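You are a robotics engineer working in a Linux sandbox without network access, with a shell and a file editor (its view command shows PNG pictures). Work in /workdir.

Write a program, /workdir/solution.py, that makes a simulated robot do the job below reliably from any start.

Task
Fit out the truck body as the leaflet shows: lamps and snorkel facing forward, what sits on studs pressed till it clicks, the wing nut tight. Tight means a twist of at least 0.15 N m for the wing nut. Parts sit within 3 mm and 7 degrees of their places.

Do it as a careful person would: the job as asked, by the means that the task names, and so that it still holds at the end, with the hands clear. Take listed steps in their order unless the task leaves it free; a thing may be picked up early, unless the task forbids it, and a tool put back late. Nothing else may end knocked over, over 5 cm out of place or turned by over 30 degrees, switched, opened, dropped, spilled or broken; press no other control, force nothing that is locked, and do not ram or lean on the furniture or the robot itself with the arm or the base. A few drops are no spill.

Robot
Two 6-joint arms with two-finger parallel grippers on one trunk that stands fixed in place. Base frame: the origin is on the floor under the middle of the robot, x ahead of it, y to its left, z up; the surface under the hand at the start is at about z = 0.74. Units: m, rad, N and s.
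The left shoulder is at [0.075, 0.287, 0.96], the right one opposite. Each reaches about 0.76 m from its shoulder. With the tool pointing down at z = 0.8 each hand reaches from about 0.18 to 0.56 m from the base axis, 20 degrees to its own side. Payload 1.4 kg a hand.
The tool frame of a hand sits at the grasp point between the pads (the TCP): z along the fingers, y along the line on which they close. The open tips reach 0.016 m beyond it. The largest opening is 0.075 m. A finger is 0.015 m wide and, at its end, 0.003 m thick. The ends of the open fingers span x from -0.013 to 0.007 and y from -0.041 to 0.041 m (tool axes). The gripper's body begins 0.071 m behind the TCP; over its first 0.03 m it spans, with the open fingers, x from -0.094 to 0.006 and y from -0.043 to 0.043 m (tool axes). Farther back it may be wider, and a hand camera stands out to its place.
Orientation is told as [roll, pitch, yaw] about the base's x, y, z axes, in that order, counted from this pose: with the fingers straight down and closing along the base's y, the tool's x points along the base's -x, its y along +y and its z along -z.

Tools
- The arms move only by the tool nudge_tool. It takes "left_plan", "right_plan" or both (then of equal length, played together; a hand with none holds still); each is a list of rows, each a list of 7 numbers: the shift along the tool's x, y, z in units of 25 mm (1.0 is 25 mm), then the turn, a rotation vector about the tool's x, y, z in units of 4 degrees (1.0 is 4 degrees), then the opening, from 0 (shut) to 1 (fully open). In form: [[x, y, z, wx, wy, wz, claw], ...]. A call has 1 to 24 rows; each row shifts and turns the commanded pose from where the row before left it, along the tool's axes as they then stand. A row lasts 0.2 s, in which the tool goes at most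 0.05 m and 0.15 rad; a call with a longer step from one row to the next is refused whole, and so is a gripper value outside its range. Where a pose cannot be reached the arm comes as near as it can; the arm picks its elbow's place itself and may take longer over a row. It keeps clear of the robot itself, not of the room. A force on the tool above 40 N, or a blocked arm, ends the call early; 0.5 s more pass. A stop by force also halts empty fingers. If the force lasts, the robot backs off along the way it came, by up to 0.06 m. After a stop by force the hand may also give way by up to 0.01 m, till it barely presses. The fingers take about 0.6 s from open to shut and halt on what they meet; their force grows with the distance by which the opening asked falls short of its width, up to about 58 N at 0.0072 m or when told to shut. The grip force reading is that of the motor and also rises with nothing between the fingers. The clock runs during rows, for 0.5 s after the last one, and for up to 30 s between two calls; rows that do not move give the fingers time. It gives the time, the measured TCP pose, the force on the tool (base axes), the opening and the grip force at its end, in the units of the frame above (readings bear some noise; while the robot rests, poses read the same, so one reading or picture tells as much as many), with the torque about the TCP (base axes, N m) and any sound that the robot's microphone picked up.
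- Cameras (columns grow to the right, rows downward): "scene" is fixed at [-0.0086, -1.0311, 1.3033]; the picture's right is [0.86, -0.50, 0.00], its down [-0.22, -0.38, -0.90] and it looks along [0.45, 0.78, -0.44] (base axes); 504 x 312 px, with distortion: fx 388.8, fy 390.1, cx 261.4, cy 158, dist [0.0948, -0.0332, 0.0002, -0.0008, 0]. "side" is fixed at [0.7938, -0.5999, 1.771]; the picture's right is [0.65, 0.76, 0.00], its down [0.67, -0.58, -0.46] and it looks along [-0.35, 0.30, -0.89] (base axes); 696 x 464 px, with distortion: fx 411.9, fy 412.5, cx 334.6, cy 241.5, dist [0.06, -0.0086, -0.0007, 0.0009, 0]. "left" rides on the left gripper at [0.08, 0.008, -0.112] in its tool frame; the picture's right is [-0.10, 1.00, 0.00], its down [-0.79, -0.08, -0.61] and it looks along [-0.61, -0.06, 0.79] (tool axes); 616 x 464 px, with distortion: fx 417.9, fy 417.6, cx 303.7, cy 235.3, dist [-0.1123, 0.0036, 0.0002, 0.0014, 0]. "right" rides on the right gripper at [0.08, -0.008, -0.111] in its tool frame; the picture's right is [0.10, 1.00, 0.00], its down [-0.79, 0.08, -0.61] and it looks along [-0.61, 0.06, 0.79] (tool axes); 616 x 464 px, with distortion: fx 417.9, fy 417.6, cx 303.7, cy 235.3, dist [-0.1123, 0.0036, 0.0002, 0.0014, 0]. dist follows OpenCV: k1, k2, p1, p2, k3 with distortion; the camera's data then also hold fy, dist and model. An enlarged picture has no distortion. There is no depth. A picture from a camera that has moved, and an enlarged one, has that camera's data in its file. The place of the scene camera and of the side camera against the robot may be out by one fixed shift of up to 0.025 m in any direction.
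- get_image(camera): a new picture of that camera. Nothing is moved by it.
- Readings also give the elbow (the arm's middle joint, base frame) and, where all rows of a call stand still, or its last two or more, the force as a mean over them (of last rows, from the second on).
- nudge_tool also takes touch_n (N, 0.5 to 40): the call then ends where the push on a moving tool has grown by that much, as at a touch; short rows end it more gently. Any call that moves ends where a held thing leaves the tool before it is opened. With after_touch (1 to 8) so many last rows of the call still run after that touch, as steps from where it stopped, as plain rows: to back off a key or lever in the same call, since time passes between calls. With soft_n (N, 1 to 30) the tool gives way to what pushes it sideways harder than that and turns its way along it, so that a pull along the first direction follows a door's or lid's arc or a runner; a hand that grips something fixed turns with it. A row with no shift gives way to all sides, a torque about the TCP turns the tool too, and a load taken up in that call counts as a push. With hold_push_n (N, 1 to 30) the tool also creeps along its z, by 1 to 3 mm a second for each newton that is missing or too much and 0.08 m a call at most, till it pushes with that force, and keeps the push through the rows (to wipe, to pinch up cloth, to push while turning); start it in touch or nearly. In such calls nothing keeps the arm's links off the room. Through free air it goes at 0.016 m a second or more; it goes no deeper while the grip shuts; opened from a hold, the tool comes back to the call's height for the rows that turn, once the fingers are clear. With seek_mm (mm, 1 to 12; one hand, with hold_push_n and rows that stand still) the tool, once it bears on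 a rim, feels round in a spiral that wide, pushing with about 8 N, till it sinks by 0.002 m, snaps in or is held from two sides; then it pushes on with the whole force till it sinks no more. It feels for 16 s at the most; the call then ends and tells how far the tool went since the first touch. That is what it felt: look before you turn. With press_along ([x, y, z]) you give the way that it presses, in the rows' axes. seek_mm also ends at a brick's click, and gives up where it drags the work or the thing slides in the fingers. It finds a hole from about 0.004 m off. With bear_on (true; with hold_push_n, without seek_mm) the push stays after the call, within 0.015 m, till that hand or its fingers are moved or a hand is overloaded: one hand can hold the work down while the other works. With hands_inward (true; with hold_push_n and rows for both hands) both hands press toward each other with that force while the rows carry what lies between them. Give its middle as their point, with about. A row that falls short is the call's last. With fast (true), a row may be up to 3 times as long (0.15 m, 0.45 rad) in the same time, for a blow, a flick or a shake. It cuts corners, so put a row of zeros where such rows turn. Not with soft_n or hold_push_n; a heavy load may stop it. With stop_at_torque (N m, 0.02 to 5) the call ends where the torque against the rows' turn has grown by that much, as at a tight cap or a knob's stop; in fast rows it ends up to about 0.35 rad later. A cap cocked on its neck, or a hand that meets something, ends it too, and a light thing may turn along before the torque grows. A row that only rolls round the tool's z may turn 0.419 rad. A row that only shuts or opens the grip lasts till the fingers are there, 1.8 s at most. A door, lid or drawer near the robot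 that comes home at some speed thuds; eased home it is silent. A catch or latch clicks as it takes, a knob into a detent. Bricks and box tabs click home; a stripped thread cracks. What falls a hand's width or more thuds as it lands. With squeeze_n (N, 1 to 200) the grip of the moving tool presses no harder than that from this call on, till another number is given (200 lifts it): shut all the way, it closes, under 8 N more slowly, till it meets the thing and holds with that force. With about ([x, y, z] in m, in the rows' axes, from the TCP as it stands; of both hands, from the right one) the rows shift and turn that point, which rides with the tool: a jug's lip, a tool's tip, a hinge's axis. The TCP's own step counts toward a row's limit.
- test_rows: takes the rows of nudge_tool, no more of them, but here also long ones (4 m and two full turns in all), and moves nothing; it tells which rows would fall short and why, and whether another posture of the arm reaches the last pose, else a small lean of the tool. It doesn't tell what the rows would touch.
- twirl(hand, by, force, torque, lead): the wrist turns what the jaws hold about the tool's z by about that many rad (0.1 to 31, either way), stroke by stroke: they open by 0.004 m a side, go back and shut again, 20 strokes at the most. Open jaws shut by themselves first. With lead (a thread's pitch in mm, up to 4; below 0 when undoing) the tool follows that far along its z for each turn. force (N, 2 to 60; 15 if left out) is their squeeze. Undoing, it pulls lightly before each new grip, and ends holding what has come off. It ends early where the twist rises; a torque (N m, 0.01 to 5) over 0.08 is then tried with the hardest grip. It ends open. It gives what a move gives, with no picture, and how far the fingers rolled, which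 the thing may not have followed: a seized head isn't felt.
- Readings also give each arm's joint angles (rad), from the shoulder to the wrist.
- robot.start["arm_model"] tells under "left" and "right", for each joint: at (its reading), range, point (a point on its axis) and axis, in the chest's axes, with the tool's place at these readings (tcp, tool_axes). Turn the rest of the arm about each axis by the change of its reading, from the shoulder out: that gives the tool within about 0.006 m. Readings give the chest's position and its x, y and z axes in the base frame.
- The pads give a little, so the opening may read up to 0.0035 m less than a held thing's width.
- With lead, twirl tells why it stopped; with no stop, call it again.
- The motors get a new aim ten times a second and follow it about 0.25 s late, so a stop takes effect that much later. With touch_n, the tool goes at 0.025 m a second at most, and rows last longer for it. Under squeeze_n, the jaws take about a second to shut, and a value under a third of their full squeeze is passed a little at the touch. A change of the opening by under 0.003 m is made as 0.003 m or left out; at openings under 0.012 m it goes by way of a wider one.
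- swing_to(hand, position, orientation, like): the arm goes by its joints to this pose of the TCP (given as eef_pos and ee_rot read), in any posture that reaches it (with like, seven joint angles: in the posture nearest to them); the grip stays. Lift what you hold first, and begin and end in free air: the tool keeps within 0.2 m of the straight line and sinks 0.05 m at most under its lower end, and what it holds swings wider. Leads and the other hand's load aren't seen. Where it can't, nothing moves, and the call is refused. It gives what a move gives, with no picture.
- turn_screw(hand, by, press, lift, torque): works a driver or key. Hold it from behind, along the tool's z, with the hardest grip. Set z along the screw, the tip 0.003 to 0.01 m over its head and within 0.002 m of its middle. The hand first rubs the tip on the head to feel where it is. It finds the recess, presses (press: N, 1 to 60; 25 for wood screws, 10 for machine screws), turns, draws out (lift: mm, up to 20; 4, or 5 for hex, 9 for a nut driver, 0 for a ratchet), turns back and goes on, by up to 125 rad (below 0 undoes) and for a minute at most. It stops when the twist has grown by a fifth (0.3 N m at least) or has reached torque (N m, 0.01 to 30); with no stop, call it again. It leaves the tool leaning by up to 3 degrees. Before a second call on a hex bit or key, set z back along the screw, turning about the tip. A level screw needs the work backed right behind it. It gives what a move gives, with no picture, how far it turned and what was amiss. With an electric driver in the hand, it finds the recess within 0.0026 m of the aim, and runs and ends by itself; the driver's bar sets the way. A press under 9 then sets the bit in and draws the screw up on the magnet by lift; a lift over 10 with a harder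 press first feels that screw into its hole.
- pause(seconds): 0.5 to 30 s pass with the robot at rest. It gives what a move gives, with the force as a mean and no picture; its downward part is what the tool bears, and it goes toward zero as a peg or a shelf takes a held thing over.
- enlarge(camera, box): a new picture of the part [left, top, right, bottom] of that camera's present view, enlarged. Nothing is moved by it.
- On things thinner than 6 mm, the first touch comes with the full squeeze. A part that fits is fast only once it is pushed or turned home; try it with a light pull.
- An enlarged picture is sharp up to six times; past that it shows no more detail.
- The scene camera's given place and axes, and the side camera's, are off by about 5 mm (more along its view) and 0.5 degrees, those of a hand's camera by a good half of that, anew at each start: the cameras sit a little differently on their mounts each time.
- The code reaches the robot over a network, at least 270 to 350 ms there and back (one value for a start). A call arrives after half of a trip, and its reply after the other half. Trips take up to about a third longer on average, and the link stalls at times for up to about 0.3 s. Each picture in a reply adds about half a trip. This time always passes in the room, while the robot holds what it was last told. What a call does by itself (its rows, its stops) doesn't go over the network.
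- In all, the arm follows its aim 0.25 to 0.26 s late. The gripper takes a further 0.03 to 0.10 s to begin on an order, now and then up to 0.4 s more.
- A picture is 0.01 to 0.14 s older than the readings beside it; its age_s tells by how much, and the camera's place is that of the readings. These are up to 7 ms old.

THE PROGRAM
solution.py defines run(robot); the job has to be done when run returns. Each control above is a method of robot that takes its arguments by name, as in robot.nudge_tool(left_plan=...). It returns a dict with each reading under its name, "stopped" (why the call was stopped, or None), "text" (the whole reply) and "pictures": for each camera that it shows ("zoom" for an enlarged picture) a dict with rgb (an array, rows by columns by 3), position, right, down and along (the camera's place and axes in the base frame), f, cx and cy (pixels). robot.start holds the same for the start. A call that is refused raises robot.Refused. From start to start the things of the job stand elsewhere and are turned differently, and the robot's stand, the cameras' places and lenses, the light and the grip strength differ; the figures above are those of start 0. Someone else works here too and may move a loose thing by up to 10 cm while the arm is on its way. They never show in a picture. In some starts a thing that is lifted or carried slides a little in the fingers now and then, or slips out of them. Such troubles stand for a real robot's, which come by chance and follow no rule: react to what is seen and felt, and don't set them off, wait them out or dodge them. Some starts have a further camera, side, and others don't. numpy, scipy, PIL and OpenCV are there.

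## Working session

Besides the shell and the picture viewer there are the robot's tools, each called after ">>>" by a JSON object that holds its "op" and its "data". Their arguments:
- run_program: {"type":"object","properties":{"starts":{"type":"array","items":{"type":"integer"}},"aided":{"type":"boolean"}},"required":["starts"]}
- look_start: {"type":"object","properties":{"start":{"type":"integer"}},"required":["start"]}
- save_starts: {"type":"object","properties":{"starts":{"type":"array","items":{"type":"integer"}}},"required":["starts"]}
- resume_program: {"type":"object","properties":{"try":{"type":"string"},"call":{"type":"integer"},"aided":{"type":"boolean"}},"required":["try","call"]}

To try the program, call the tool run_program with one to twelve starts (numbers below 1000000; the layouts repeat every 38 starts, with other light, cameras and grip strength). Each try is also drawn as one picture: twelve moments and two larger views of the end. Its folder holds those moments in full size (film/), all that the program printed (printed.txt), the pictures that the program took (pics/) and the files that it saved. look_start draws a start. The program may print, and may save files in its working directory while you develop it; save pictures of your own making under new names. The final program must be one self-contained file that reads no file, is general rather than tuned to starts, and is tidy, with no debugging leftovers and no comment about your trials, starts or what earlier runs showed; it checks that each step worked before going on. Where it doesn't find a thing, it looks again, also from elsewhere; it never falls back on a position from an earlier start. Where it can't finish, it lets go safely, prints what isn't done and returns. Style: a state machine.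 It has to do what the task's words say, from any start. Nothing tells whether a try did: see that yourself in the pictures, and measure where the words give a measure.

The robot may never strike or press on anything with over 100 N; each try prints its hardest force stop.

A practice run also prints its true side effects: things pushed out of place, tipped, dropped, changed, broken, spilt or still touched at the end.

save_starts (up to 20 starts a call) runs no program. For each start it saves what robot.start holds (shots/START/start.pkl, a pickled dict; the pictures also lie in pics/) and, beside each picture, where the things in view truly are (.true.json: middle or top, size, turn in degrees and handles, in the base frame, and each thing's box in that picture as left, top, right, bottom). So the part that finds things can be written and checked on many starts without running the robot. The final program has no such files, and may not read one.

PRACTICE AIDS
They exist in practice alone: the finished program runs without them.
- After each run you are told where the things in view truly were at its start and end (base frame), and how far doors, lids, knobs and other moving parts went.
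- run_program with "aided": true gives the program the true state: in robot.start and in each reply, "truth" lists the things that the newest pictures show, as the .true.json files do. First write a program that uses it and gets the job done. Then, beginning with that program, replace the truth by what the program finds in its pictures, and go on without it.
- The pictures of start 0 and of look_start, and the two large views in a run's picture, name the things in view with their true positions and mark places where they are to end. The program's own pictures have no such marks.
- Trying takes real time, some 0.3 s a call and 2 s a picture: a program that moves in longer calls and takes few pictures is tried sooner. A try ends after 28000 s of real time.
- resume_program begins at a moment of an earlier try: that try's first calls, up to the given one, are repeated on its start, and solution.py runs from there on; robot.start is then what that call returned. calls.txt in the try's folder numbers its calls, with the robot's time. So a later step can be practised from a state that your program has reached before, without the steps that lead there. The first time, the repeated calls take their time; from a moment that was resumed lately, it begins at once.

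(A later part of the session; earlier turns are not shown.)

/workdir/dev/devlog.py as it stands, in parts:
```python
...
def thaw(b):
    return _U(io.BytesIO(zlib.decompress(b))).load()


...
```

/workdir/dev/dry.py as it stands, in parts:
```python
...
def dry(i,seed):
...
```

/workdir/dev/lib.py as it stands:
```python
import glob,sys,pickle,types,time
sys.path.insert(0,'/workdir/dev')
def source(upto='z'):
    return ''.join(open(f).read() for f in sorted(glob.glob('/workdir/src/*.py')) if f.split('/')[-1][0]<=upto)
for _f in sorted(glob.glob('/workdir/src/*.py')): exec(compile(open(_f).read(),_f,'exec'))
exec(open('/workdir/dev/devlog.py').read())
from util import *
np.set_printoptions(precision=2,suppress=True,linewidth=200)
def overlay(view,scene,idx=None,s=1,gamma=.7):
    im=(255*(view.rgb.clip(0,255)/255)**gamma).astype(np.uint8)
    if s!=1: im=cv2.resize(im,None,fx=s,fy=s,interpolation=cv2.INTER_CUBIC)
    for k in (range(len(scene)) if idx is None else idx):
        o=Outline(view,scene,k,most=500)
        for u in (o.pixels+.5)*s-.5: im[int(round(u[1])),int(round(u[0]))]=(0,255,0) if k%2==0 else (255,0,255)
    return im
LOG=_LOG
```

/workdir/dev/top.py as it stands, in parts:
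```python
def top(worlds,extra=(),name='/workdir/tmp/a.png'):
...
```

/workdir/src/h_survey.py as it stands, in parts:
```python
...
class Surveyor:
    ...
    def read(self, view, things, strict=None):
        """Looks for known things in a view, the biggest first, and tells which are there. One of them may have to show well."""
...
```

```bash
cd /workdir; cat src/k_job.py; cat src/e_parts.py
```

```text
# ---------------------------------------------------------------- the job, as a state machine: each state returns the next

PATIENCE = 6  # troubles after which a step is given up


class Job:
    def __init__(self, robot, world):
        self.world, self.driver = world, Driver(robot, world)
        self.surveyor, self.planner = Surveyor(self.driver), Planner(world)
        self.hands = Handler(self.surveyor)
        self.steps, self.fitted, self.failures = list(JOB), {}, collections.Counter()
        self.step = self.move = self.aim = self.berth = None
        self.heard, self.chores = np.inf, []  # the clicks that there had been when the present part came to its base

    def run(self, state):
        while state is not None:
            try:
                state = state()
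            except Trouble as trouble:
                log('TROUBLE', state.__name__, trouble)  # dev
                state = self.note(trouble)

    def note(self, trouble):
        """Keeps in mind what went wrong, so that the next try differs."""
        if isinstance(trouble, Astray):
            self.world.lose(trouble.thing)
        elif self.aim is not None:
            self.planner.shunned.append((self.move.arm, self.aim @ self.move.grasp.tool))
        self.failures[self.step] += 0.5 if isinstance(trouble, Astray) else 1
        self.aim = None
        return self.recover if self.failures[self.step] < 2 * PATIENCE else self.finish

    @property
    def truck(self):
        if not self.world.named('truck'):
            raise Trouble('the truck was not found')
        return self.world.named('truck')[0]

    @property
    def clicked(self):
        return self.driver.clicks > self.heard

    def due(self, step):
        below = {'nut': 'tyre'}.get(step.name, step.base)
        ready = below == 'truck' or any(done.name == below for done in self.fitted)
        return ready and step not in self.fitted and self.failures[step] < PATIENCE

    def survey(self):
        self.surveyor.survey()
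        return self.choose

    def choose(self):
        keep(self)  # dev
        left = [step for step in self.steps if self.due(step)]
        if not left:
            return self.tidy
        self.step = 'berth'
        if self.berth is None and self.failures[self.step] < PATIENCE:
            ahead = [step for step in self.steps[self.steps.index(left[0]):] if step not in self.fitted]
            self.berth, self.chores = self.planner.berth(self.truck, ahead, 1 + self.failures[left[0]] / 2)
            log('BERTH', self.truck.pose[:2, 3], self.berth[:2, 3], [thing.name for thing in self.chores])  # dev
        if self.berth is not None and (self.chores or apart(self.truck.pose, self.berth, 0.02, 6 * DEG)):
            return self.clear
        self.step, self.planner.reserved = left[0], []
        things = [thing for thing in self.world.named(self.step.name) if thing not in self.fitted.values()]
        if not things or not self.world.named(self.step.base):
            raise Trouble(f'no {self.step.name} was found')
        if self.step.name == 'nut' and on_post(things[0], self.truck):
            return self.screw
        self.move = self.planner.bring(things, seats_of(self.step), self.world.named(self.step.base)[0])
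        return self.fetch

    def clear(self):
        """Takes the next thing out of the truck's way, or else goes on to tow it."""
        self.planner.reserved = self.planner.lane(self.truck, self.berth)
        if not self.chores:
            return self.tow
        thing = self.chores.pop(0)
        self.planner.stubborn[thing] += 1
        self.move = self.planner.aside(thing, self.berth)
        return self.fetch

    def tow(self):
        self.move = move = self.planner.tow(self.truck, self.berth)
        self.aim, self.berth = move.thing.pose, None
        self.hands.take(move.arm, move.thing, move.grasp)
        self.hands.tow(move.arm, move.thing, move.place)
        return self.choose

    def fetch(self):
        move = self.move
        rise = 0.02 + (move.thing.parent is not None) * move.thing.kind.entry * MM
        self.world.relabel(move.thing, move.twin)
        self.aim = move.thing.pose
        self.hands.take(move.arm, move.thing, move.grasp)
        move.origin = move.thing.pose if move.thing.parent is None else None
        self.hands.lift(move.arm, move.thing, move.grasp, rise)
        return self.put_down if move.base is None else self.fit

    def put_down(self):
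        self.aim = self.move.place
        self.hands.put_down(self.move.arm, self.move.place, self.move.grasp.rough)
        self.planner.stubborn[self.move.thing] = 0
        return self.choose

    def fit(self):
        """Sets the held part on its studs and presses it, or lowers it into its holder, and lets go."""
        arm, thing, base, seat = self.move.arm, self.move.thing, self.move.base, self.move.place
        log('FIT', thing.name, arm.hand, 'lean', lean(base.pose @ seat @ inv(thing.local)) / DEG, 'q', arm.posture(base.pose @ seat @ inv(thing.local))[0])  # dev
        self.aim = base.pose @ seat
        self.hands.approach(arm, base, seat)
        self.heard = self.driver.clicks
        for attempt in range(7):
            done = self.hands.enter(arm, base, seat, attempt)
            if done and not self.clicked and thing.name not in ('rack', 'nut'):
                done = self.hands.sink(arm, base, seat) if thing.kind.crown is None else self.hands.press(arm, thing.foot) or self.hands.seated(arm, base, seat)
            if done or self.clicked:
                log('ENTERED', thing.name, attempt)  # dev
                return self.leave
            self.hands.withdraw(arm, base, seat)
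        raise Trouble(f'the {thing.name} did not go into its place')

    def leave(self):
        if self.move.arm.held is not None:
            self.hands.ease(self.move.arm)
            self.hands.release(self.move.arm, self.move.base)
        return self.check

    def check(self):
        """Sees that a part sits in its place, and presses it with the fingertips if it has not clicked yet."""
        arm, thing, base, seat = self.move.arm, self.move.thing, self.move.base, self.move.place
        self.aim = None
        for _ in range(4):
            seen = self.hands.sees(arm, thing, (2, 4))
            beside, above, tilt = thing.misfit(base.pose @ seat)
            log('LEFT', thing.name, seen, self.clicked, step_of(inv(seat) @ thing.local) * UNITS, truly(thing))  # dev
            if not self.clicked and seen is False:
                raise Astray(thing)
            if thing.name == 'nut' and on_post(thing, base):
                return self.screw
            if not self.clicked and (beside > 4 * MM or tilt > 12 * DEG or (thing.kind.crown is None and above > 3 * MM)):
                raise Trouble(f'the {thing.name} does not sit in its place')
            if self.clicked or thing.kind.crown is None:
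                self.world.fuse(base, thing, seat, inv(spread_of(0.6, (0.5, 0.5, 0.5 if thing.kind.folds < 3 else 90))))
                self.fitted[self.step], self.heard, self.berth = thing, np.inf, None if thing.name == 'tyre' else self.berth
                return self.choose
            arm, tool = self.planner.poke(thing)
            self.hands.poke(arm, thing, tool)
            self.planner.shunned.append((arm, thing.pose @ tool))
        raise Trouble(f'the {thing.name} did not click')

    def screw(self):
        """Turns the nut that sits on its post till it is tight."""
        nut, truck = self.world.named('nut')[0], self.truck
        cost, arm, tool, angle = self.planner.strokes(truck.pose @ seats_of(self.step)[0], self.world.obstacles(nut))
        log('SCREW', cost, arm.hand, 'lean', lean(tool) / DEG, 'stroke', angle / DEG)  # dev
        keep(self, 'nut')  # dev
        if not np.isfinite(cost):
            raise Trouble('no hand can turn the nut')
        self.planner.shunned.append((arm, tool))
        self.hands.screw(arm, nut, inv(truck.pose) @ tool, angle)
        self.fitted[self.step] = nut
        return self.choose

    def recover(self):
        if self.clicked and self.move.arm.held is not None:
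            return self.leave
        for arm in self.world.arms.values():
            self.hands.retreat(arm)
            if arm.held is not None:
                self.hands.put_down(arm, self.planner.way_out(self.move), self.move.grasp.rough)
        if self.clicked:
            return self.check
        self.heard, self.berth = np.inf, None
        return self.search

    def search(self):
        if self.surveyor.missing():
            self.surveyor.search()
        return self.choose

    def tidy(self):
        """Brings the truck, and then the pallet, back to where they stood."""
        self.step, self.berth = 'tidy', shift(-0.015 * X) @ self.truck.home
        if apart(self.truck.pose, self.truck.home, 0.038, 20 * DEG):
            self.chores = self.planner.in_lane(self.truck, self.berth)
            return self.clear
        self.planner.reserved = []
        for pallet in self.world.named('pallet'):
            if all(apart(pallet.pose, home, 0.035, 20 * DEG) for home in pallet.home @ pallet.kind.twins):
                self.move = self.planner.bring([pallet], shift(-0.01 * X) @ pallet.home @ pallet.kind.twins)
                return self.fetch
        return self.finish

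    def finish(self):
        """Lets go, takes the hands clear and tells what is not done."""
        for arm in self.world.arms.values():
            with contextlib.suppress(Trouble):
                if arm.held is not None:
                    self.hands.release(arm, None)
                self.driver.travel(arm, self.driver.parking(arm))
        undone = [step.name for step in self.steps if step not in self.fitted]
        print('Not fitted: ' + ', '.join(undone) if undone else 'Everything is fitted.')


def run(robot):
    job = Job(robot, World(robot.start))
    job.run(job.survey)


# ---------------------------------------------------------------- the parts: how each can be held, and where it belongs

@dataclasses.dataclass(eq=False)
class Pinch:
    """Where the fingers can close on a thing (mm, in its own axes)."""
    point: tuple
    axis: np.ndarray
    width: float
    depths: tuple   # how far the fingertips may reach past the point
    cost: float = 0.0
    arc: float = 180  # by how many degrees the hand may be turned about the axis


@dataclasses.dataclass(eq=False)
class Grasp:
    pinch: Pinch
    tool: np.ndarray
    cost: float = 0.0
    rough: bool = False  # the pads do not lie flat on the thing, which may turn between them

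    @property
    def width(self):
        return self.pinch.width * MM


class Grasps(list):
    """Grasps with their poses, the spaces they need and their costs as arrays."""

    def __init__(self, grasps):
        super().__init__(grasps)
        self.tools = np.array([grasp.tool for grasp in self]).reshape(-1, 4, 4)
        self.costs, self.widths = np.array([grasp.cost for grasp in self]), np.array([grasp.width for grasp in self])

    def sweeps(self):
        return sweeps(self.tools, self.widths + 6 * MM)

    def where(self, good):
        return Grasps(itertools.compress(self, good))


def spins(count):
    return poses(turns(2, np.arange(count) * 2 * np.pi / count), np.zeros(3))


UPRIGHT = np.eye(3)


@dataclasses.dataclass(eq=False)
class Kind:
    """What is known of a kind of thing beforehand. Lengths are in mm, in the thing's own axes."""
    pieces: object
    pinches: tuple = ()
    folds: int = 1            # it is the same again after this part of a turn about its z
    pegs: tuple = ((0, 0),)   # where studs, or the walls of a holder, first meet it
    entry: float = 6          # how high over its seat they do so
    crown: tuple = None       # where a fingertip can press it home, if it clicks
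    push: float = 0           # and with how many newtons
    rests: tuple = (UPRIGHT,)  # how it usually lies on the table
    wobble: float = 0.3       # and by how many degrees it may lean from that
    topples: float = 0        # from how many degrees about its y it falls back upright when let go
    rolls: tuple = ()         # how it lies once it has rolled, if it does not stay on its side
    ends: tuple = ()          # more points at which it can be got hold of

    def solid(self):
        return Solid(self.pieces())

    def feet(self, place):
        """Where its pegs are at a pose."""
        return carry(place, MM * np.array([(x, y, 0) for x, y in self.pegs]))

    def twins(self):
        return spins(self.folds)

    def lies(self):
        """Every way in which it can come to rest, also after a fall."""
        found, corners = [*self.rests, *self.rolls], self.solid.corners - self.solid.balls[:, :3].mean(0)
        ups = -ConvexHull(corners).equations[:, :3]
        tipped = turns(2, np.arange(8) * np.pi / 4) @ rot_x(10 * DEG) @ Z
        for up in ups[(ups @ corners.T).min(1).argsort()[::-1]]:
            lie = rot_of(unit(np.cross(up, Z) + 1e-9 * X) * np.arccos(np.clip(up[2], -1, 1)))
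            steady = (tipped @ lie @ corners.T).min(1).max() < (corners @ up).min() + 0.1 * MM
            if steady and (self.twins[:, :3, :3] @ up @ np.array(found)[:, 2].T).max() < np.cos(25 * DEG):
                found.append(lie)
        return found

    @property
    def leavings(self):
        """The ways in which it may be put down."""
        tilts = [rot_y(share * self.topples * DEG) for share in (-1, -0.5, 0.5, 1) if self.topples]
        return [*self.rests, *tilts]

    def grasps(self):
        """Every way to hold the thing that keeps the hand off the rest of it."""
        found = []
        for pinch in self.pinches:
            start = unit(np.cross(pinch.axis, X if abs(pinch.axis[0]) < 0.01 else Z if abs(pinch.axis[2]) < 0.01 else Y))
            for angle, side, depth in itertools.product(np.arange(-pinch.arc, pinch.arc, 7.5) * DEG, SIDES, pinch.depths):
                along, across = rot_of(pinch.axis * angle) @ start, side * pinch.axis
                tool = pose(np.c_[np.cross(across, along), across, along], MM * (pinch.point + along * (depth - 16)))
                found.append(Grasp(pinch, tool, pinch.cost + 1 - depth / max(pinch.depths)))
        return self.fitting(found)

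    def fitting(self, grasps):
        grasps, itself = Grasps(grasps), [(self.solid, np.eye(4))]
        grasps = grasps.where(clearance(sweeps(grasps.tools, grasps.widths + 5 * MM, 0), itself, -1, MM) > 0.3 * MM)
        faces = grasps.tools[:, None] @ poses(np.eye(3), np.outer(grasps.widths / 2 + MM, SIDES)[..., None] * Y)
        return grasps.where(clearance(placed(faces, FINGER_FACE), itself, -1, MM).min(1) > 0.2 * MM)

    def rough_grasps(self, place, feasible):
        """Ways to get hold of the thing at a pose from any side, among the tool poses that pass a test."""
        ways = np.radians(list(itertools.product(range(0, 360, 15), (0, 12, -12, 24, -24), range(-56, 57, 8))))
        rotations = place[:3, :3].T @ turns(2, ways[:, 0]) @ turns(0, ways[:, 1]) @ turns(1, ways[:, 2]) @ DOWN
        points = np.unique(np.vstack([carry(twin, [pinch.point for pinch in self.pinches] + list(self.ends)) for twin in self.twins]).round(), axis=0)
        tools = np.array([poses(rotations, MM * (point + rotations[..., 2] * (depth - 16))) for point in points for depth in (6, 2)]).reshape(-1, 4, 4)
        tools = tools[feasible(place @ tools)]
        across = np.arange(-34, 35)
        pad = MM * np.float32([(x, y, z, 0) for y in across for x in (-5, 0, 5) for z in (6, 11, 15)])
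        free = clearance(placed(tools, pad).reshape(-1, len(across), 9, 4), [(self.solid, np.eye(4))], -1, MM) > 0
        found = []
        for tool, low, high in zip(tools, np.where(free & (across <= 0), across, -99).max(1), np.where(free & (across >= 0), across, 99).min(1)):
            if 4 < high - low < 64:
                point = carry(tool, MM * np.array([0, (low + high) / 2, 12]))
                pinch, slant = Pinch(point / MM, tool[:3, 1], high - low - 1, ()), abs(place[2, :3] @ tool[:3, 1])
                found.append(Grasp(pinch, tool @ shift(MM * Y * (low + high) / 2), 2 * slant + norm(point - self.solid.middle) / 0.05, True))
        return self.fitting(found)

    def pokes(self):
        """Ways to set the shut fingertips on its crown."""
        shut = Pinch(self.crown, Y, -6, ())
        leans = [rot_z(way) @ rot_y(tilt) @ rot_z(-way) for tilt in np.arange(0, 41, 10) * DEG for way in np.arange(8 if tilt else 1) * np.pi / 4]
        tools = (poses(np.array(leans), MM * np.array(self.crown))[:, None] @ spins(8) @ pose(DOWN, (0, 0, 0.016))).reshape(-1, 4, 4)
        return Grasps(Grasp(shut, shift(Z * ((self.crown[2] + 1.5) * MM - placed(tool, FINGER_BALLS)[:, 2].min())) @ tool) for tool in tools)


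def can_kind(paint):
    pinches = Pinch((0, 0, 31), Y, 33.5, (8, 5)), Pinch((0, 0, 33), X, 15.4, (8, 5)), Pinch((0, 0, 20), Y, 33.5, (5, 2), 0.7)
    return Kind(lambda: can(paint), pinches, 2, ((0, 17), (0, -17)), 14)


def round_pinches(point, axis, about, angles, width, depths, cost=0.0):
    """Pinches on something round, whose axes are turned about it by some degrees."""
    return [Pinch(point, rot_of(about * angle * DEG) @ axis, width, depths, cost + abs(angle) / 60) for angle in angles]


ROLL = 18 * DEG  # by which the nut rolls till a wing touches the table
KINDS = {
    'leaflet': Kind(leaflet), 'stand': Kind(stand), 'berth': Kind(lambda: [(slab(486, 194, 0, 150), 'tan', 'none')]),
    'truck': Kind(truck, [Pinch((x, side * 92.4, 80), Y, 5, (13, 10, 7), (-x - 100) / 50) for x in (-105, -125) for side in SIDES] +
                  [Pinch((-228.9, y, 80), X, 5, (13, 10), 4) for y in (-60, 0, 60)]),
    'pallet': Kind(pallet, [Pinch((side * 16, 0, 9), X, 7, (3.5, 2)) for side in SIDES], 2),
    'rack': Kind(rack, [pinch for x in (-25, 0, 22) for side in SIDES for pinch in
                        round_pinches((x, side * 76.8, 29.3), Y, X, (0, 25, -25, 45, -45), 5.6, (12, 7), abs(x) / 40)],
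                 pegs=((31.6, 48), (31.6, -48), (-52.7, 58), (-52.7, -58)), crown=(-10, 0, 11.3), push=24),
    'lamp': Kind(lamp, round_pinches((2.5, 0, 18.6), Y, X, (0, 15, -15, 30, -30), 20, (7, 5, 3)) +
                 [Pinch((0, 0, 18.6), X, 14, (7, 4), 0.2), Pinch((2, 0, 14.3), Z, 28.6, (6, 3), 1)],
                 crown=(3, 0, 28.6), push=17, rests=(rot_y(-90 * DEG), UPRIGHT)),
    'board': Kind(board, [Pinch((0, 0, 5), Y, 28, (4, 3))], 2, ((29, 0), (-29, 0)), crown=(0, 0, 7.6), push=24, ends=((25, 0, 5),)),
    'case': Kind(case, [Pinch((0, 0, 21), Y, 36, (10, 6)), Pinch((0, 0, 21), X, 57, (10, 6))], 2, ((16, 0), (-16, 0)), crown=(0, 0, 28), push=24),
    'snorkel': Kind(snorkel, [Pinch((0, 0, z), rot_z(a * DEG) @ X, 11.4, (7, 4, 2), cost) for z, cost in ((22, 0), (42, 0.2)) for a in (0, 45, 90, 135)] +
                    [Pinch((0, 0, 63), Y, 10.4, (10, 6), 0.2)], crown=(2, 0, 70.2), push=24, rests=(rot_x(93 * DEG), rot_x(-93 * DEG), UPRIGHT), wobble=1, ends=((0, 0, 6),)),
    'winch': Kind(winch, [Pinch((0, 0, 18), Y, 46, (9, 5, 3)), Pinch((0, 0, 17), X, 19.7, (7, 5), 0.3), Pinch((0, 0, 13), Z, 26, (7, 4), 0.7)],
                  2, ((0, 14), (0, -14)), crown=(0, 0, 26), push=24, rests=(rot_y(93 * DEG), UPRIGHT), wobble=1, topples=18),
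    'bull bar': Kind(bull_bar, round_pinches((0, 0, 72.1), X, Y, (0, 20, -20), 8, (10, 6)) + [Pinch((0, 0, 40.5), Z, 5, (5, 3), 0.5)] +
                     [Pinch((0, side * 62, z), Y, 8, (6, 4, 2), 1) for side in SIDES for z in (19, 27, 48)],
                     2, ((0, 62), (0, -62)), crown=(0, 0, 76.1), push=24, rests=(rot_y(96 * DEG), UPRIGHT)),
    'water can': can_kind('blue'), 'fuel can': can_kind('red'),
    'cooler': Kind(cooler, [Pinch((0, 0, 28), Y, 50.5, (10, 6)), Pinch((0, 0, 28), X, 35, (10, 6))], 2, ((0, 14), (0, -14)), crown=(0, 0, 36.3), push=24),
    'extinguisher': Kind(extinguisher, [Pinch((0, 0, 28), Y, 13.6, (8, 5, 2))], 12, entry=14),
    'tyre': Kind(tyre, [Pinch((0, 0, 28), Y, 16, (6, 4))], 12, entry=42),
    'nut': Kind(wing_nut, [Pinch((0, 0, 13), Y, 31.6, (6, 4, 3), 0.3), Pinch((0, 0, 6), X, 13.6, (3.5, 2))] +
                [Pinch(rot_z(side * ROLL) @ (5, 0, 13), rot_z(side * ROLL) @ Y, 31, (1, 0, -1), 1, 45) for side in SIDES],
                2, entry=9, rests=(rot_y(90 * DEG), UPRIGHT), wobble=5, topples=26, rolls=[rot_y(90 * DEG) @ rot_z(side * ROLL) for side in SIDES], ends=((0, 0, 6),)),
}

STAND = (KINDS['stand'].solid, np.eye(4))
Step = collections.namedtuple('Step', 'name base at')  # a kind, what it goes on, and where (mm)

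JOB = [Step('rack', 'truck', (-7.9, 0, 148.1)),
       *[Step('lamp', 'rack', (59.4, y, 11.3)) for y in (57, 19, -19, -57)],
       *[Step('board', 'rack', (-10.5, y, 11.3)) for y in (47, -47)],
       Step('case', 'rack', (-10.4, 0, 11.3)), Step('snorkel', 'truck', (96.4, -79.9, 85.8)),
       Step('winch', 'truck', (226.9, 0, 34.5)), Step('bull bar', 'truck', (226.9, 0, 34.5)),
       Step('water can', 'truck', (-186.3, -52, 62.3)), Step('fuel can', 'truck', (-208.3, -52, 62.3)),
       Step('cooler', 'truck', (-112.7, -50, 62.3)), Step('extinguisher', 'truck', (-157.4, -51.9, 62.3)),
       Step('tyre', 'truck', (-156.6, 38.1, 62.3)), Step('nut', 'truck', (-156.6, 38.1, 95.3))]


def seats_of(step):
    """The poses on its base at which a step's part is in its place."""
    return shift(np.multiply(step.at, MM)) @ (spins(12) if step.name == 'nut' else KINDS[step.name].twins)


def seats_on_truck(step):
    return (seats_of(JOB[0]) if step.base == 'rack' else np.eye(4)) @ seats_of(step)


def built(place, steps):
    """The solids and poses of a truck at a pose that has the parts of some steps on it."""
    return [(KINDS['truck'].solid, place)] + [(KINDS[step.name].solid, place @ seats_on_truck(step)[0]) for step in steps]
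```

```bash
cd /workdir; pkill -f dry.py; cat tmp/o0.txt | tail -n +12 | cut -c1-260; cat tmp/o1.txt | tail -n +13 | cut -c1-260; for i in 8 24 22; do echo == $i; grep -E "PLAN|BERTH|TROUBLE|PUT" tmp/dry${i}_1.txt | cut -c1-170 | tail -14; done; cat dev/top.py
```

```text
11 OK  17 55s t2289 puts 19  snorkel 3.4 [ 0.54 -0.14]->[ 0.42 -0.2 ] rescue:board tow*2 hit:lamp*4 rescue:fuel can stroke180/6
== 8
 490.7 PLAN lamp direct 4.97 best 4.97 further 0.00 take 0.03 final 0.37 211
 546.0 PLAN lamp direct inf best 5.19 further 4.83 take 0.03 final 0.27 211
 577.4 PUT lamp [0.28 -0.51 0.75] lean 0.00
 602.8 PLAN lamp direct 3.33 best 3.33 further 0.00 take 0.03 final 0.27 211
 663.1 PLAN board direct 2.38 best 2.38 further 0.00 take 0.51 final 1.47 1
 732.9 PLAN rescue board 0.57 1.36
 770.5 PUT board [0.33 -0.39 0.74] lean 14.39
 802.5 PLAN board direct inf best inf further 0.00 take 0.48 final 0.61 211
 802.5 TROUBLE choose no way to move the board was found
 802.5 BERTH [0.44 0.12] [0.44 0.12] []
 802.5 PLAN board direct inf best inf further 0.00 take 0.76 final 0.61 211
 802.5 TROUBLE choose no way to move the board was found
 802.5 BERTH [0.44 0.12] [0.44 0.12] []
 802.5 PLAN board direct inf best inf further 0.00 take 0.76 final 0.61 211
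== 24
 933.5 PLAN lamp direct 5.62 best 4.92 further 4.47 take 0.03 final 0.09 211
 969.5 PUT lamp [0.32 -0.53 0.75] lean 7.50
1002.1 PLAN lamp direct 2.97 best 2.97 further 0.00 take 0.04 final 0.09 211
1060.2 PLAN lamp direct 5.66 best 5.10 further 4.47 take 0.04 final 0.07 211
1096.2 PUT lamp [0.55 -0.46 0.75] lean 0.00
1124.0 PLAN lamp direct 2.97 best 2.97 further 0.00 take 0.16 final 0.07 211
1182.9 PLAN board direct 1.45 best 1.45 further 0.00 take 0.48 final 0.59 1
1236.4 PLAN board direct inf best inf further 0.00 take 0.48 final 0.49 211
1236.4 TROUBLE choose no way to move the board was found
1236.4 BERTH [0.38 -0.24] [0.38 -0.24] []
1236.4 PLAN board direct inf best inf further 0.00 take 0.48 final 0.49 211
1236.4 TROUBLE choose no way to move the board was found
1236.4 BERTH [0.38 -0.24] [0.38 -0.24] []
1236.4 PLAN board direct inf best inf further 0.00 take 0.48 final 0.49 211
== 22
1349.8 PLAN winch direct inf best 5.47 further 4.17 take 0.10 final 0.09 211
1382.8 PUT winch [0.48 -0.39 0.75] lean 3.00
1409.4 PLAN winch direct 2.67 best 2.67 further 0.00 take 0.06 final 0.09 211
1464.1 PLAN bull bar direct 4.10 best 4.10 further 0.00 take 0.07 final 0.13 211
1516.2 PLAN water can direct 1.41 best 1.41 further 0.00 take 0.44 final 0.11 1
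1573.7 PLAN fuel can direct 1.35 best 1.35 further 0.00 take 0.05 final 0.31 1
1623.8 PLAN cooler direct 2.62 best 2.62 further 0.00 take 0.03 final 0.32 1
1677.7 PLAN extinguisher direct 0.34 best 0.34 further 0.00 take 0.05 final 0.13 1
1731.0 PLAN tyre direct 0.38 best 0.38 further 0.00 take 0.17 final 0.20 1
1786.9 BERTH [0.40 -0.08] [0.40 -0.08] []
1786.9 PLAN nut direct 0.53 best 0.53 further 0.00 take 0.04 final 0.21 1
1855.7 PLAN tow [4.70 4.74 4.85 5.09 2.23]
1905.3 PLAN pallet direct 0.15 best 0.15 further 0.00 take 0.06 final 0.07 1
1938.9 PUT pallet [0.33 -0.00 0.74] lean 7.50
def top(worlds,extra=(),name='/workdir/tmp/a.png'):
    ims=[]
    for W in worlds:
        im=np.full((380,720,3),255,np.uint8);px=lambda p:np.int32(np.c_[(0.65-p[:,1])*500,(0.88-p[:,0])*500])
        axes,lo,hi=Planner(W).table();cv2.polylines(im,[px(carry(axes,np.array([(lo[0],lo[1],0),(hi[0],lo[1],0),(hi[0],hi[1],0),(lo[0],hi[1],0)])))],True,(200,200,200))
        for s in SHOULDERS.values(): cv2.circle(im,tuple(map(int,px(s[None])[0])),290,(220,220,255))
        for n,sol,p in [(t.name,t.solid,t.pose) for t in W.things]+[('',*STAND)]+[('',*e) for e in extra]:
            for h in sol.hulls: cv2.polylines(im,[cv2.convexHull(px(carry(p,h.corners)))],True,(90,90,90))
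            cv2.putText(im,n[:5],tuple(map(int,px(carry(p,sol.middle)[None])[0])),0,.4,(0,0,255))
        ims.append(im)
    if len(ims)%2: ims.append(ims[0]*0)
    cv2.imwrite(name,np.vstack([np.hstack(ims[i:i+2]) for i in range(0,len(ims),2)]))
```

```bash
cd /workdir; export OMP_NUM_THREADS=1; rm -f tmp/a.png; cat > tmp/t1.py <<'E'
exec(open('/workdir/dev/dry.py').read().split("if __name__")[0]);exec(open('/workdir/dev/top.py').read())
ws=[]
for i in sys.argv[1:]:
    job=thaw(open(f'/workdir/tmp/tr_{i}.z','rb').read());ws.append(job.world)
top(ws)
E
python tmp/t1.py 8_1 24_1 22_1 6_1 10_1 27_1
```

```text
(no output)
```

View /workdir/tmp/a.png

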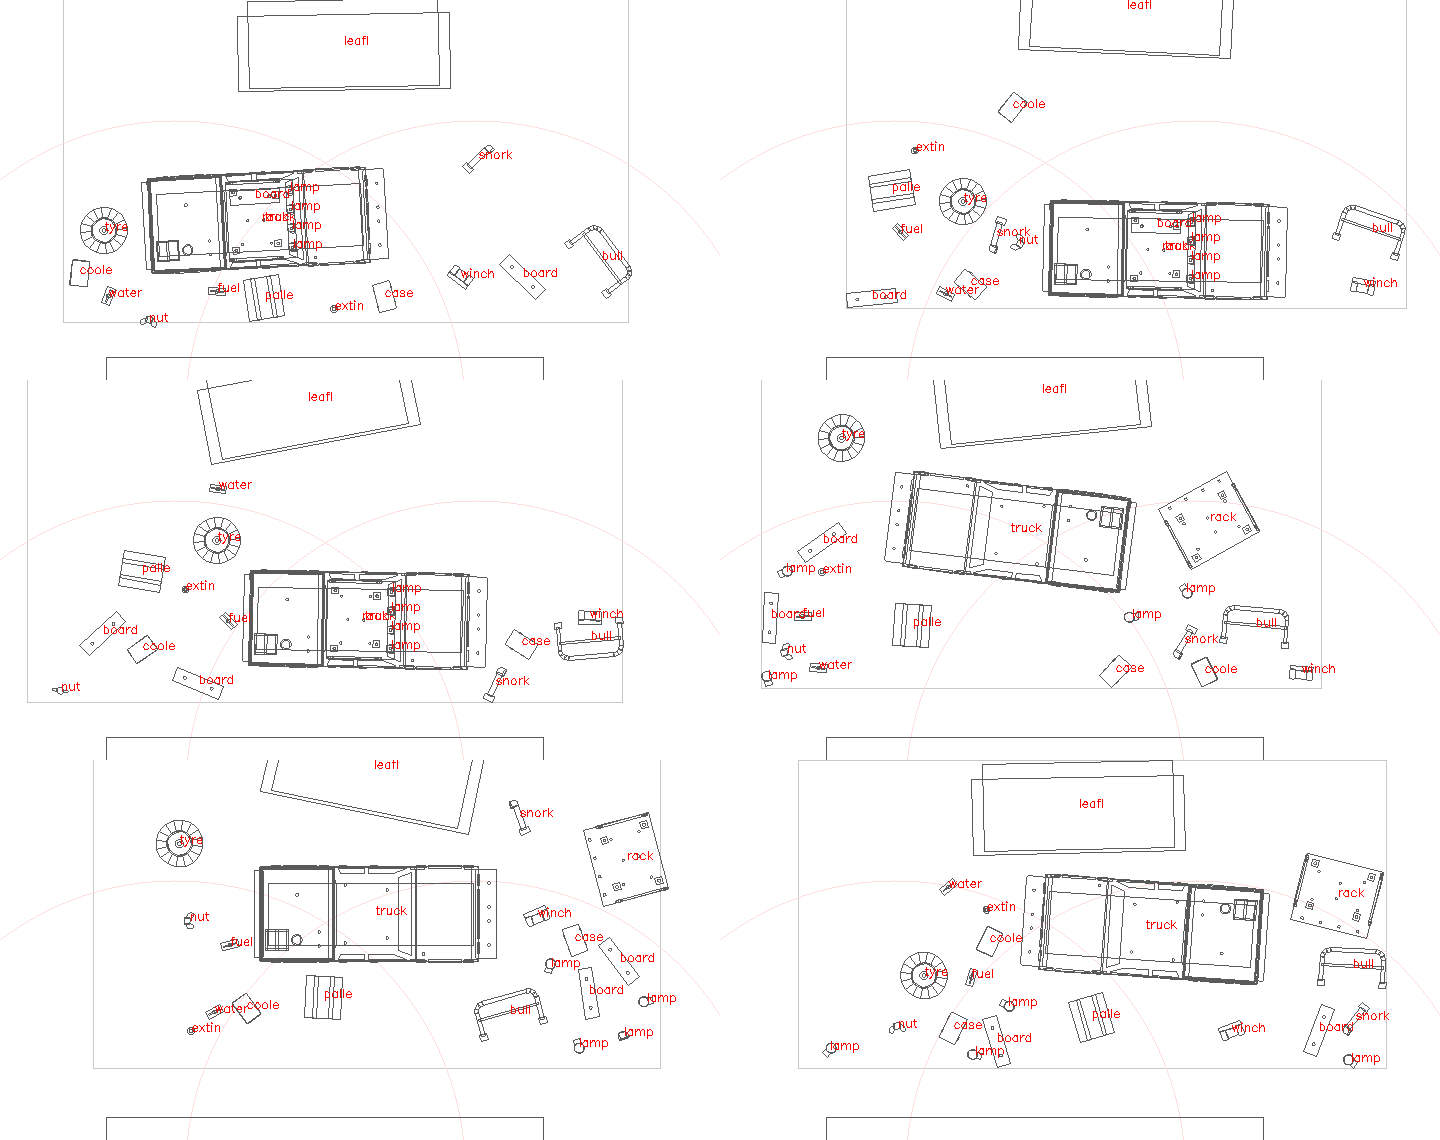

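```bash
cd /workdir; export OMP_NUM_THREADS=1; for i in 6 10 27 23 25 19; do echo == $i; grep -E "PLAN|BERTH|TROUBLE|PUT" tmp/dry${i}_1.txt | cut -c1-170 | grep -B2 -E "TROUBLE" | head -9;  grep BERTH tmp/dry${i}_1.txt | head -3 | cut -c1-220; done
```

```text
== 6
 461.6 PUT cooler [0.30 -0.32 0.74] lean 45.00
 494.2 PLAN pallet direct inf best inf further 0.00 take 0.05 final 0.09 22
 494.2 TROUBLE clear no way to move the pallet was found
 496.7 BERTH [0.58 0.07] [0.38 0.16] ['pallet']
 496.7 PLAN pallet direct inf best inf further 0.00 take 0.05 final 0.09 31
 496.7 TROUBLE clear no way to move the pallet was found
   0.0 BERTH [0.58 0.07] [0.38 0.16] ['fuel can', 'lamp', 'lamp', 'board', 'board', 'case', 'winch', 'cooler', 'pallet']
 496.7 BERTH [0.58 0.07] [0.38 0.16] ['pallet']
 499.2 BERTH [0.58 0.07] [0.44 -0.16] ['rack', 'lamp', 'lamp', 'snorkel', 'bull bar', 'cooler']
== 10
 361.1 PUT case [0.52 -0.50 0.74] lean 30.00
 390.5 PLAN bull bar direct inf best inf further 0.00 take 0.03 final 0.11 211
 390.5 TROUBLE clear no way to move the bull bar was found
--
 602.5 PUT cooler [0.30 -0.22 0.74] lean 30.00
 630.3 PLAN nut direct inf best inf further 0.00 take 0.29 final 0.11 115
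 630.3 TROUBLE clear no way to move the nut was found
   0.0 BERTH [0.57 -0.10] [0.38 -0.16] ['lamp', 'lamp', 'lamp', 'board', 'board', 'case', 'bull bar', 'pallet']
 390.5 BERTH [0.57 -0.10] [0.38 0.16] ['fuel can', 'water can', 'extinguisher', 'cooler', 'nut', 'pallet']
 630.3 BERTH [0.57 -0.10] [0.38 0.04] ['cooler', 'pallet']
== 27
 368.4 PUT case [0.34 0.18 0.74] lean 0.00
 391.4 PLAN winch direct inf best inf further 0.00 take 0.03 final 0.24 200
 391.4 TROUBLE clear no way to move the winch was found
--
 495.8 BERTH [0.48 -0.20] [0.48 -0.20] []
 495.8 PLAN rack direct inf best inf further 0.00 take 0.48 final 0.11 178
 495.8 TROUBLE choose no way to move the rack was found
   0.0 BERTH [0.54 -0.20] [0.38 -0.24] ['lamp', 'lamp', 'lamp', 'board', 'board', 'case', 'winch', 'pallet']
 391.4 BERTH [0.54 -0.20] [0.48 -0.20] ['pallet']
 495.8 BERTH [0.48 -0.20] [0.48 -0.20] []
== 23
 400.2 PUT nut [0.47 -0.59 0.75] lean 15.00
 433.2 PLAN pallet direct inf best inf further 0.00 take 0.09 final 0.14 2
 433.2 TROUBLE clear no way to move the pallet was found
--
 980.0 PLAN board direct 1.56 best 1.56 further 0.00 take 0.48 final 0.74 1
1042.0 PLAN board direct inf best inf further 0.00 take 0.48 final 0.52 211
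1042.0 TROUBLE choose no way to move the board was found
   0.0 BERTH [0.52 -0.10] [0.40 0.12] ['water can', 'lamp', 'board', 'board', 'snorkel', 'cooler', 'nut', 'pallet']
 433.2 BERTH [0.52 -0.10] [0.40 0.12] ['pallet']
 559.2 BERTH [0.40 0.12] [0.40 0.12] []
== 25
 402.0 PUT cooler [0.57 0.40 0.74] lean 22.50
 428.0 PLAN nut direct inf best inf further 0.00 take 0.47 final 0.10 158
 428.0 TROUBLE clear no way to move the nut was found
--
1133.9 PLAN board direct 2.08 best 2.08 further 0.00 take 0.50 final 1.04 1
1193.1 PLAN board direct inf best inf further 0.00 take 0.50 final 0.55 211
1193.1 TROUBLE choose no way to move the board was found
   0.0 BERTH [0.62 -0.13] [0.38 0.08] ['water can', 'lamp', 'lamp', 'board', 'board', 'case', 'cooler', 'nut', 'pallet']
 428.0 BERTH [0.62 -0.13] [0.38 0.08] ['nut', 'pallet']
 627.3 BERTH [0.38 0.08] [0.38 0.08] []
== 19
  32.0 PUT rack [0.63 -0.34 0.74] lean 7.50
  57.0 PLAN lamp direct inf best inf further 0.00 take 2.37 final 0.19 211
  57.0 TROUBLE clear no way to move the lamp was found
--
1047.0 PLAN board direct 1.48 best 1.48 further 0.00 take 0.50 final 0.65 1
1113.8 PLAN rescue board 1.76 inf
1113.8 TROUBLE choose no free place for the board was found
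   0.0 BERTH [0.41 -0.05] [0.40 -0.24] ['rack', 'lamp', 'lamp', 'lamp', 'lamp']
  57.0 BERTH [0.41 -0.05] [0.40 -0.24] ['lamp', 'lamp', 'lamp', 'lamp']
 377.1 BERTH [0.40 -0.24] [0.40 -0.24] []
```

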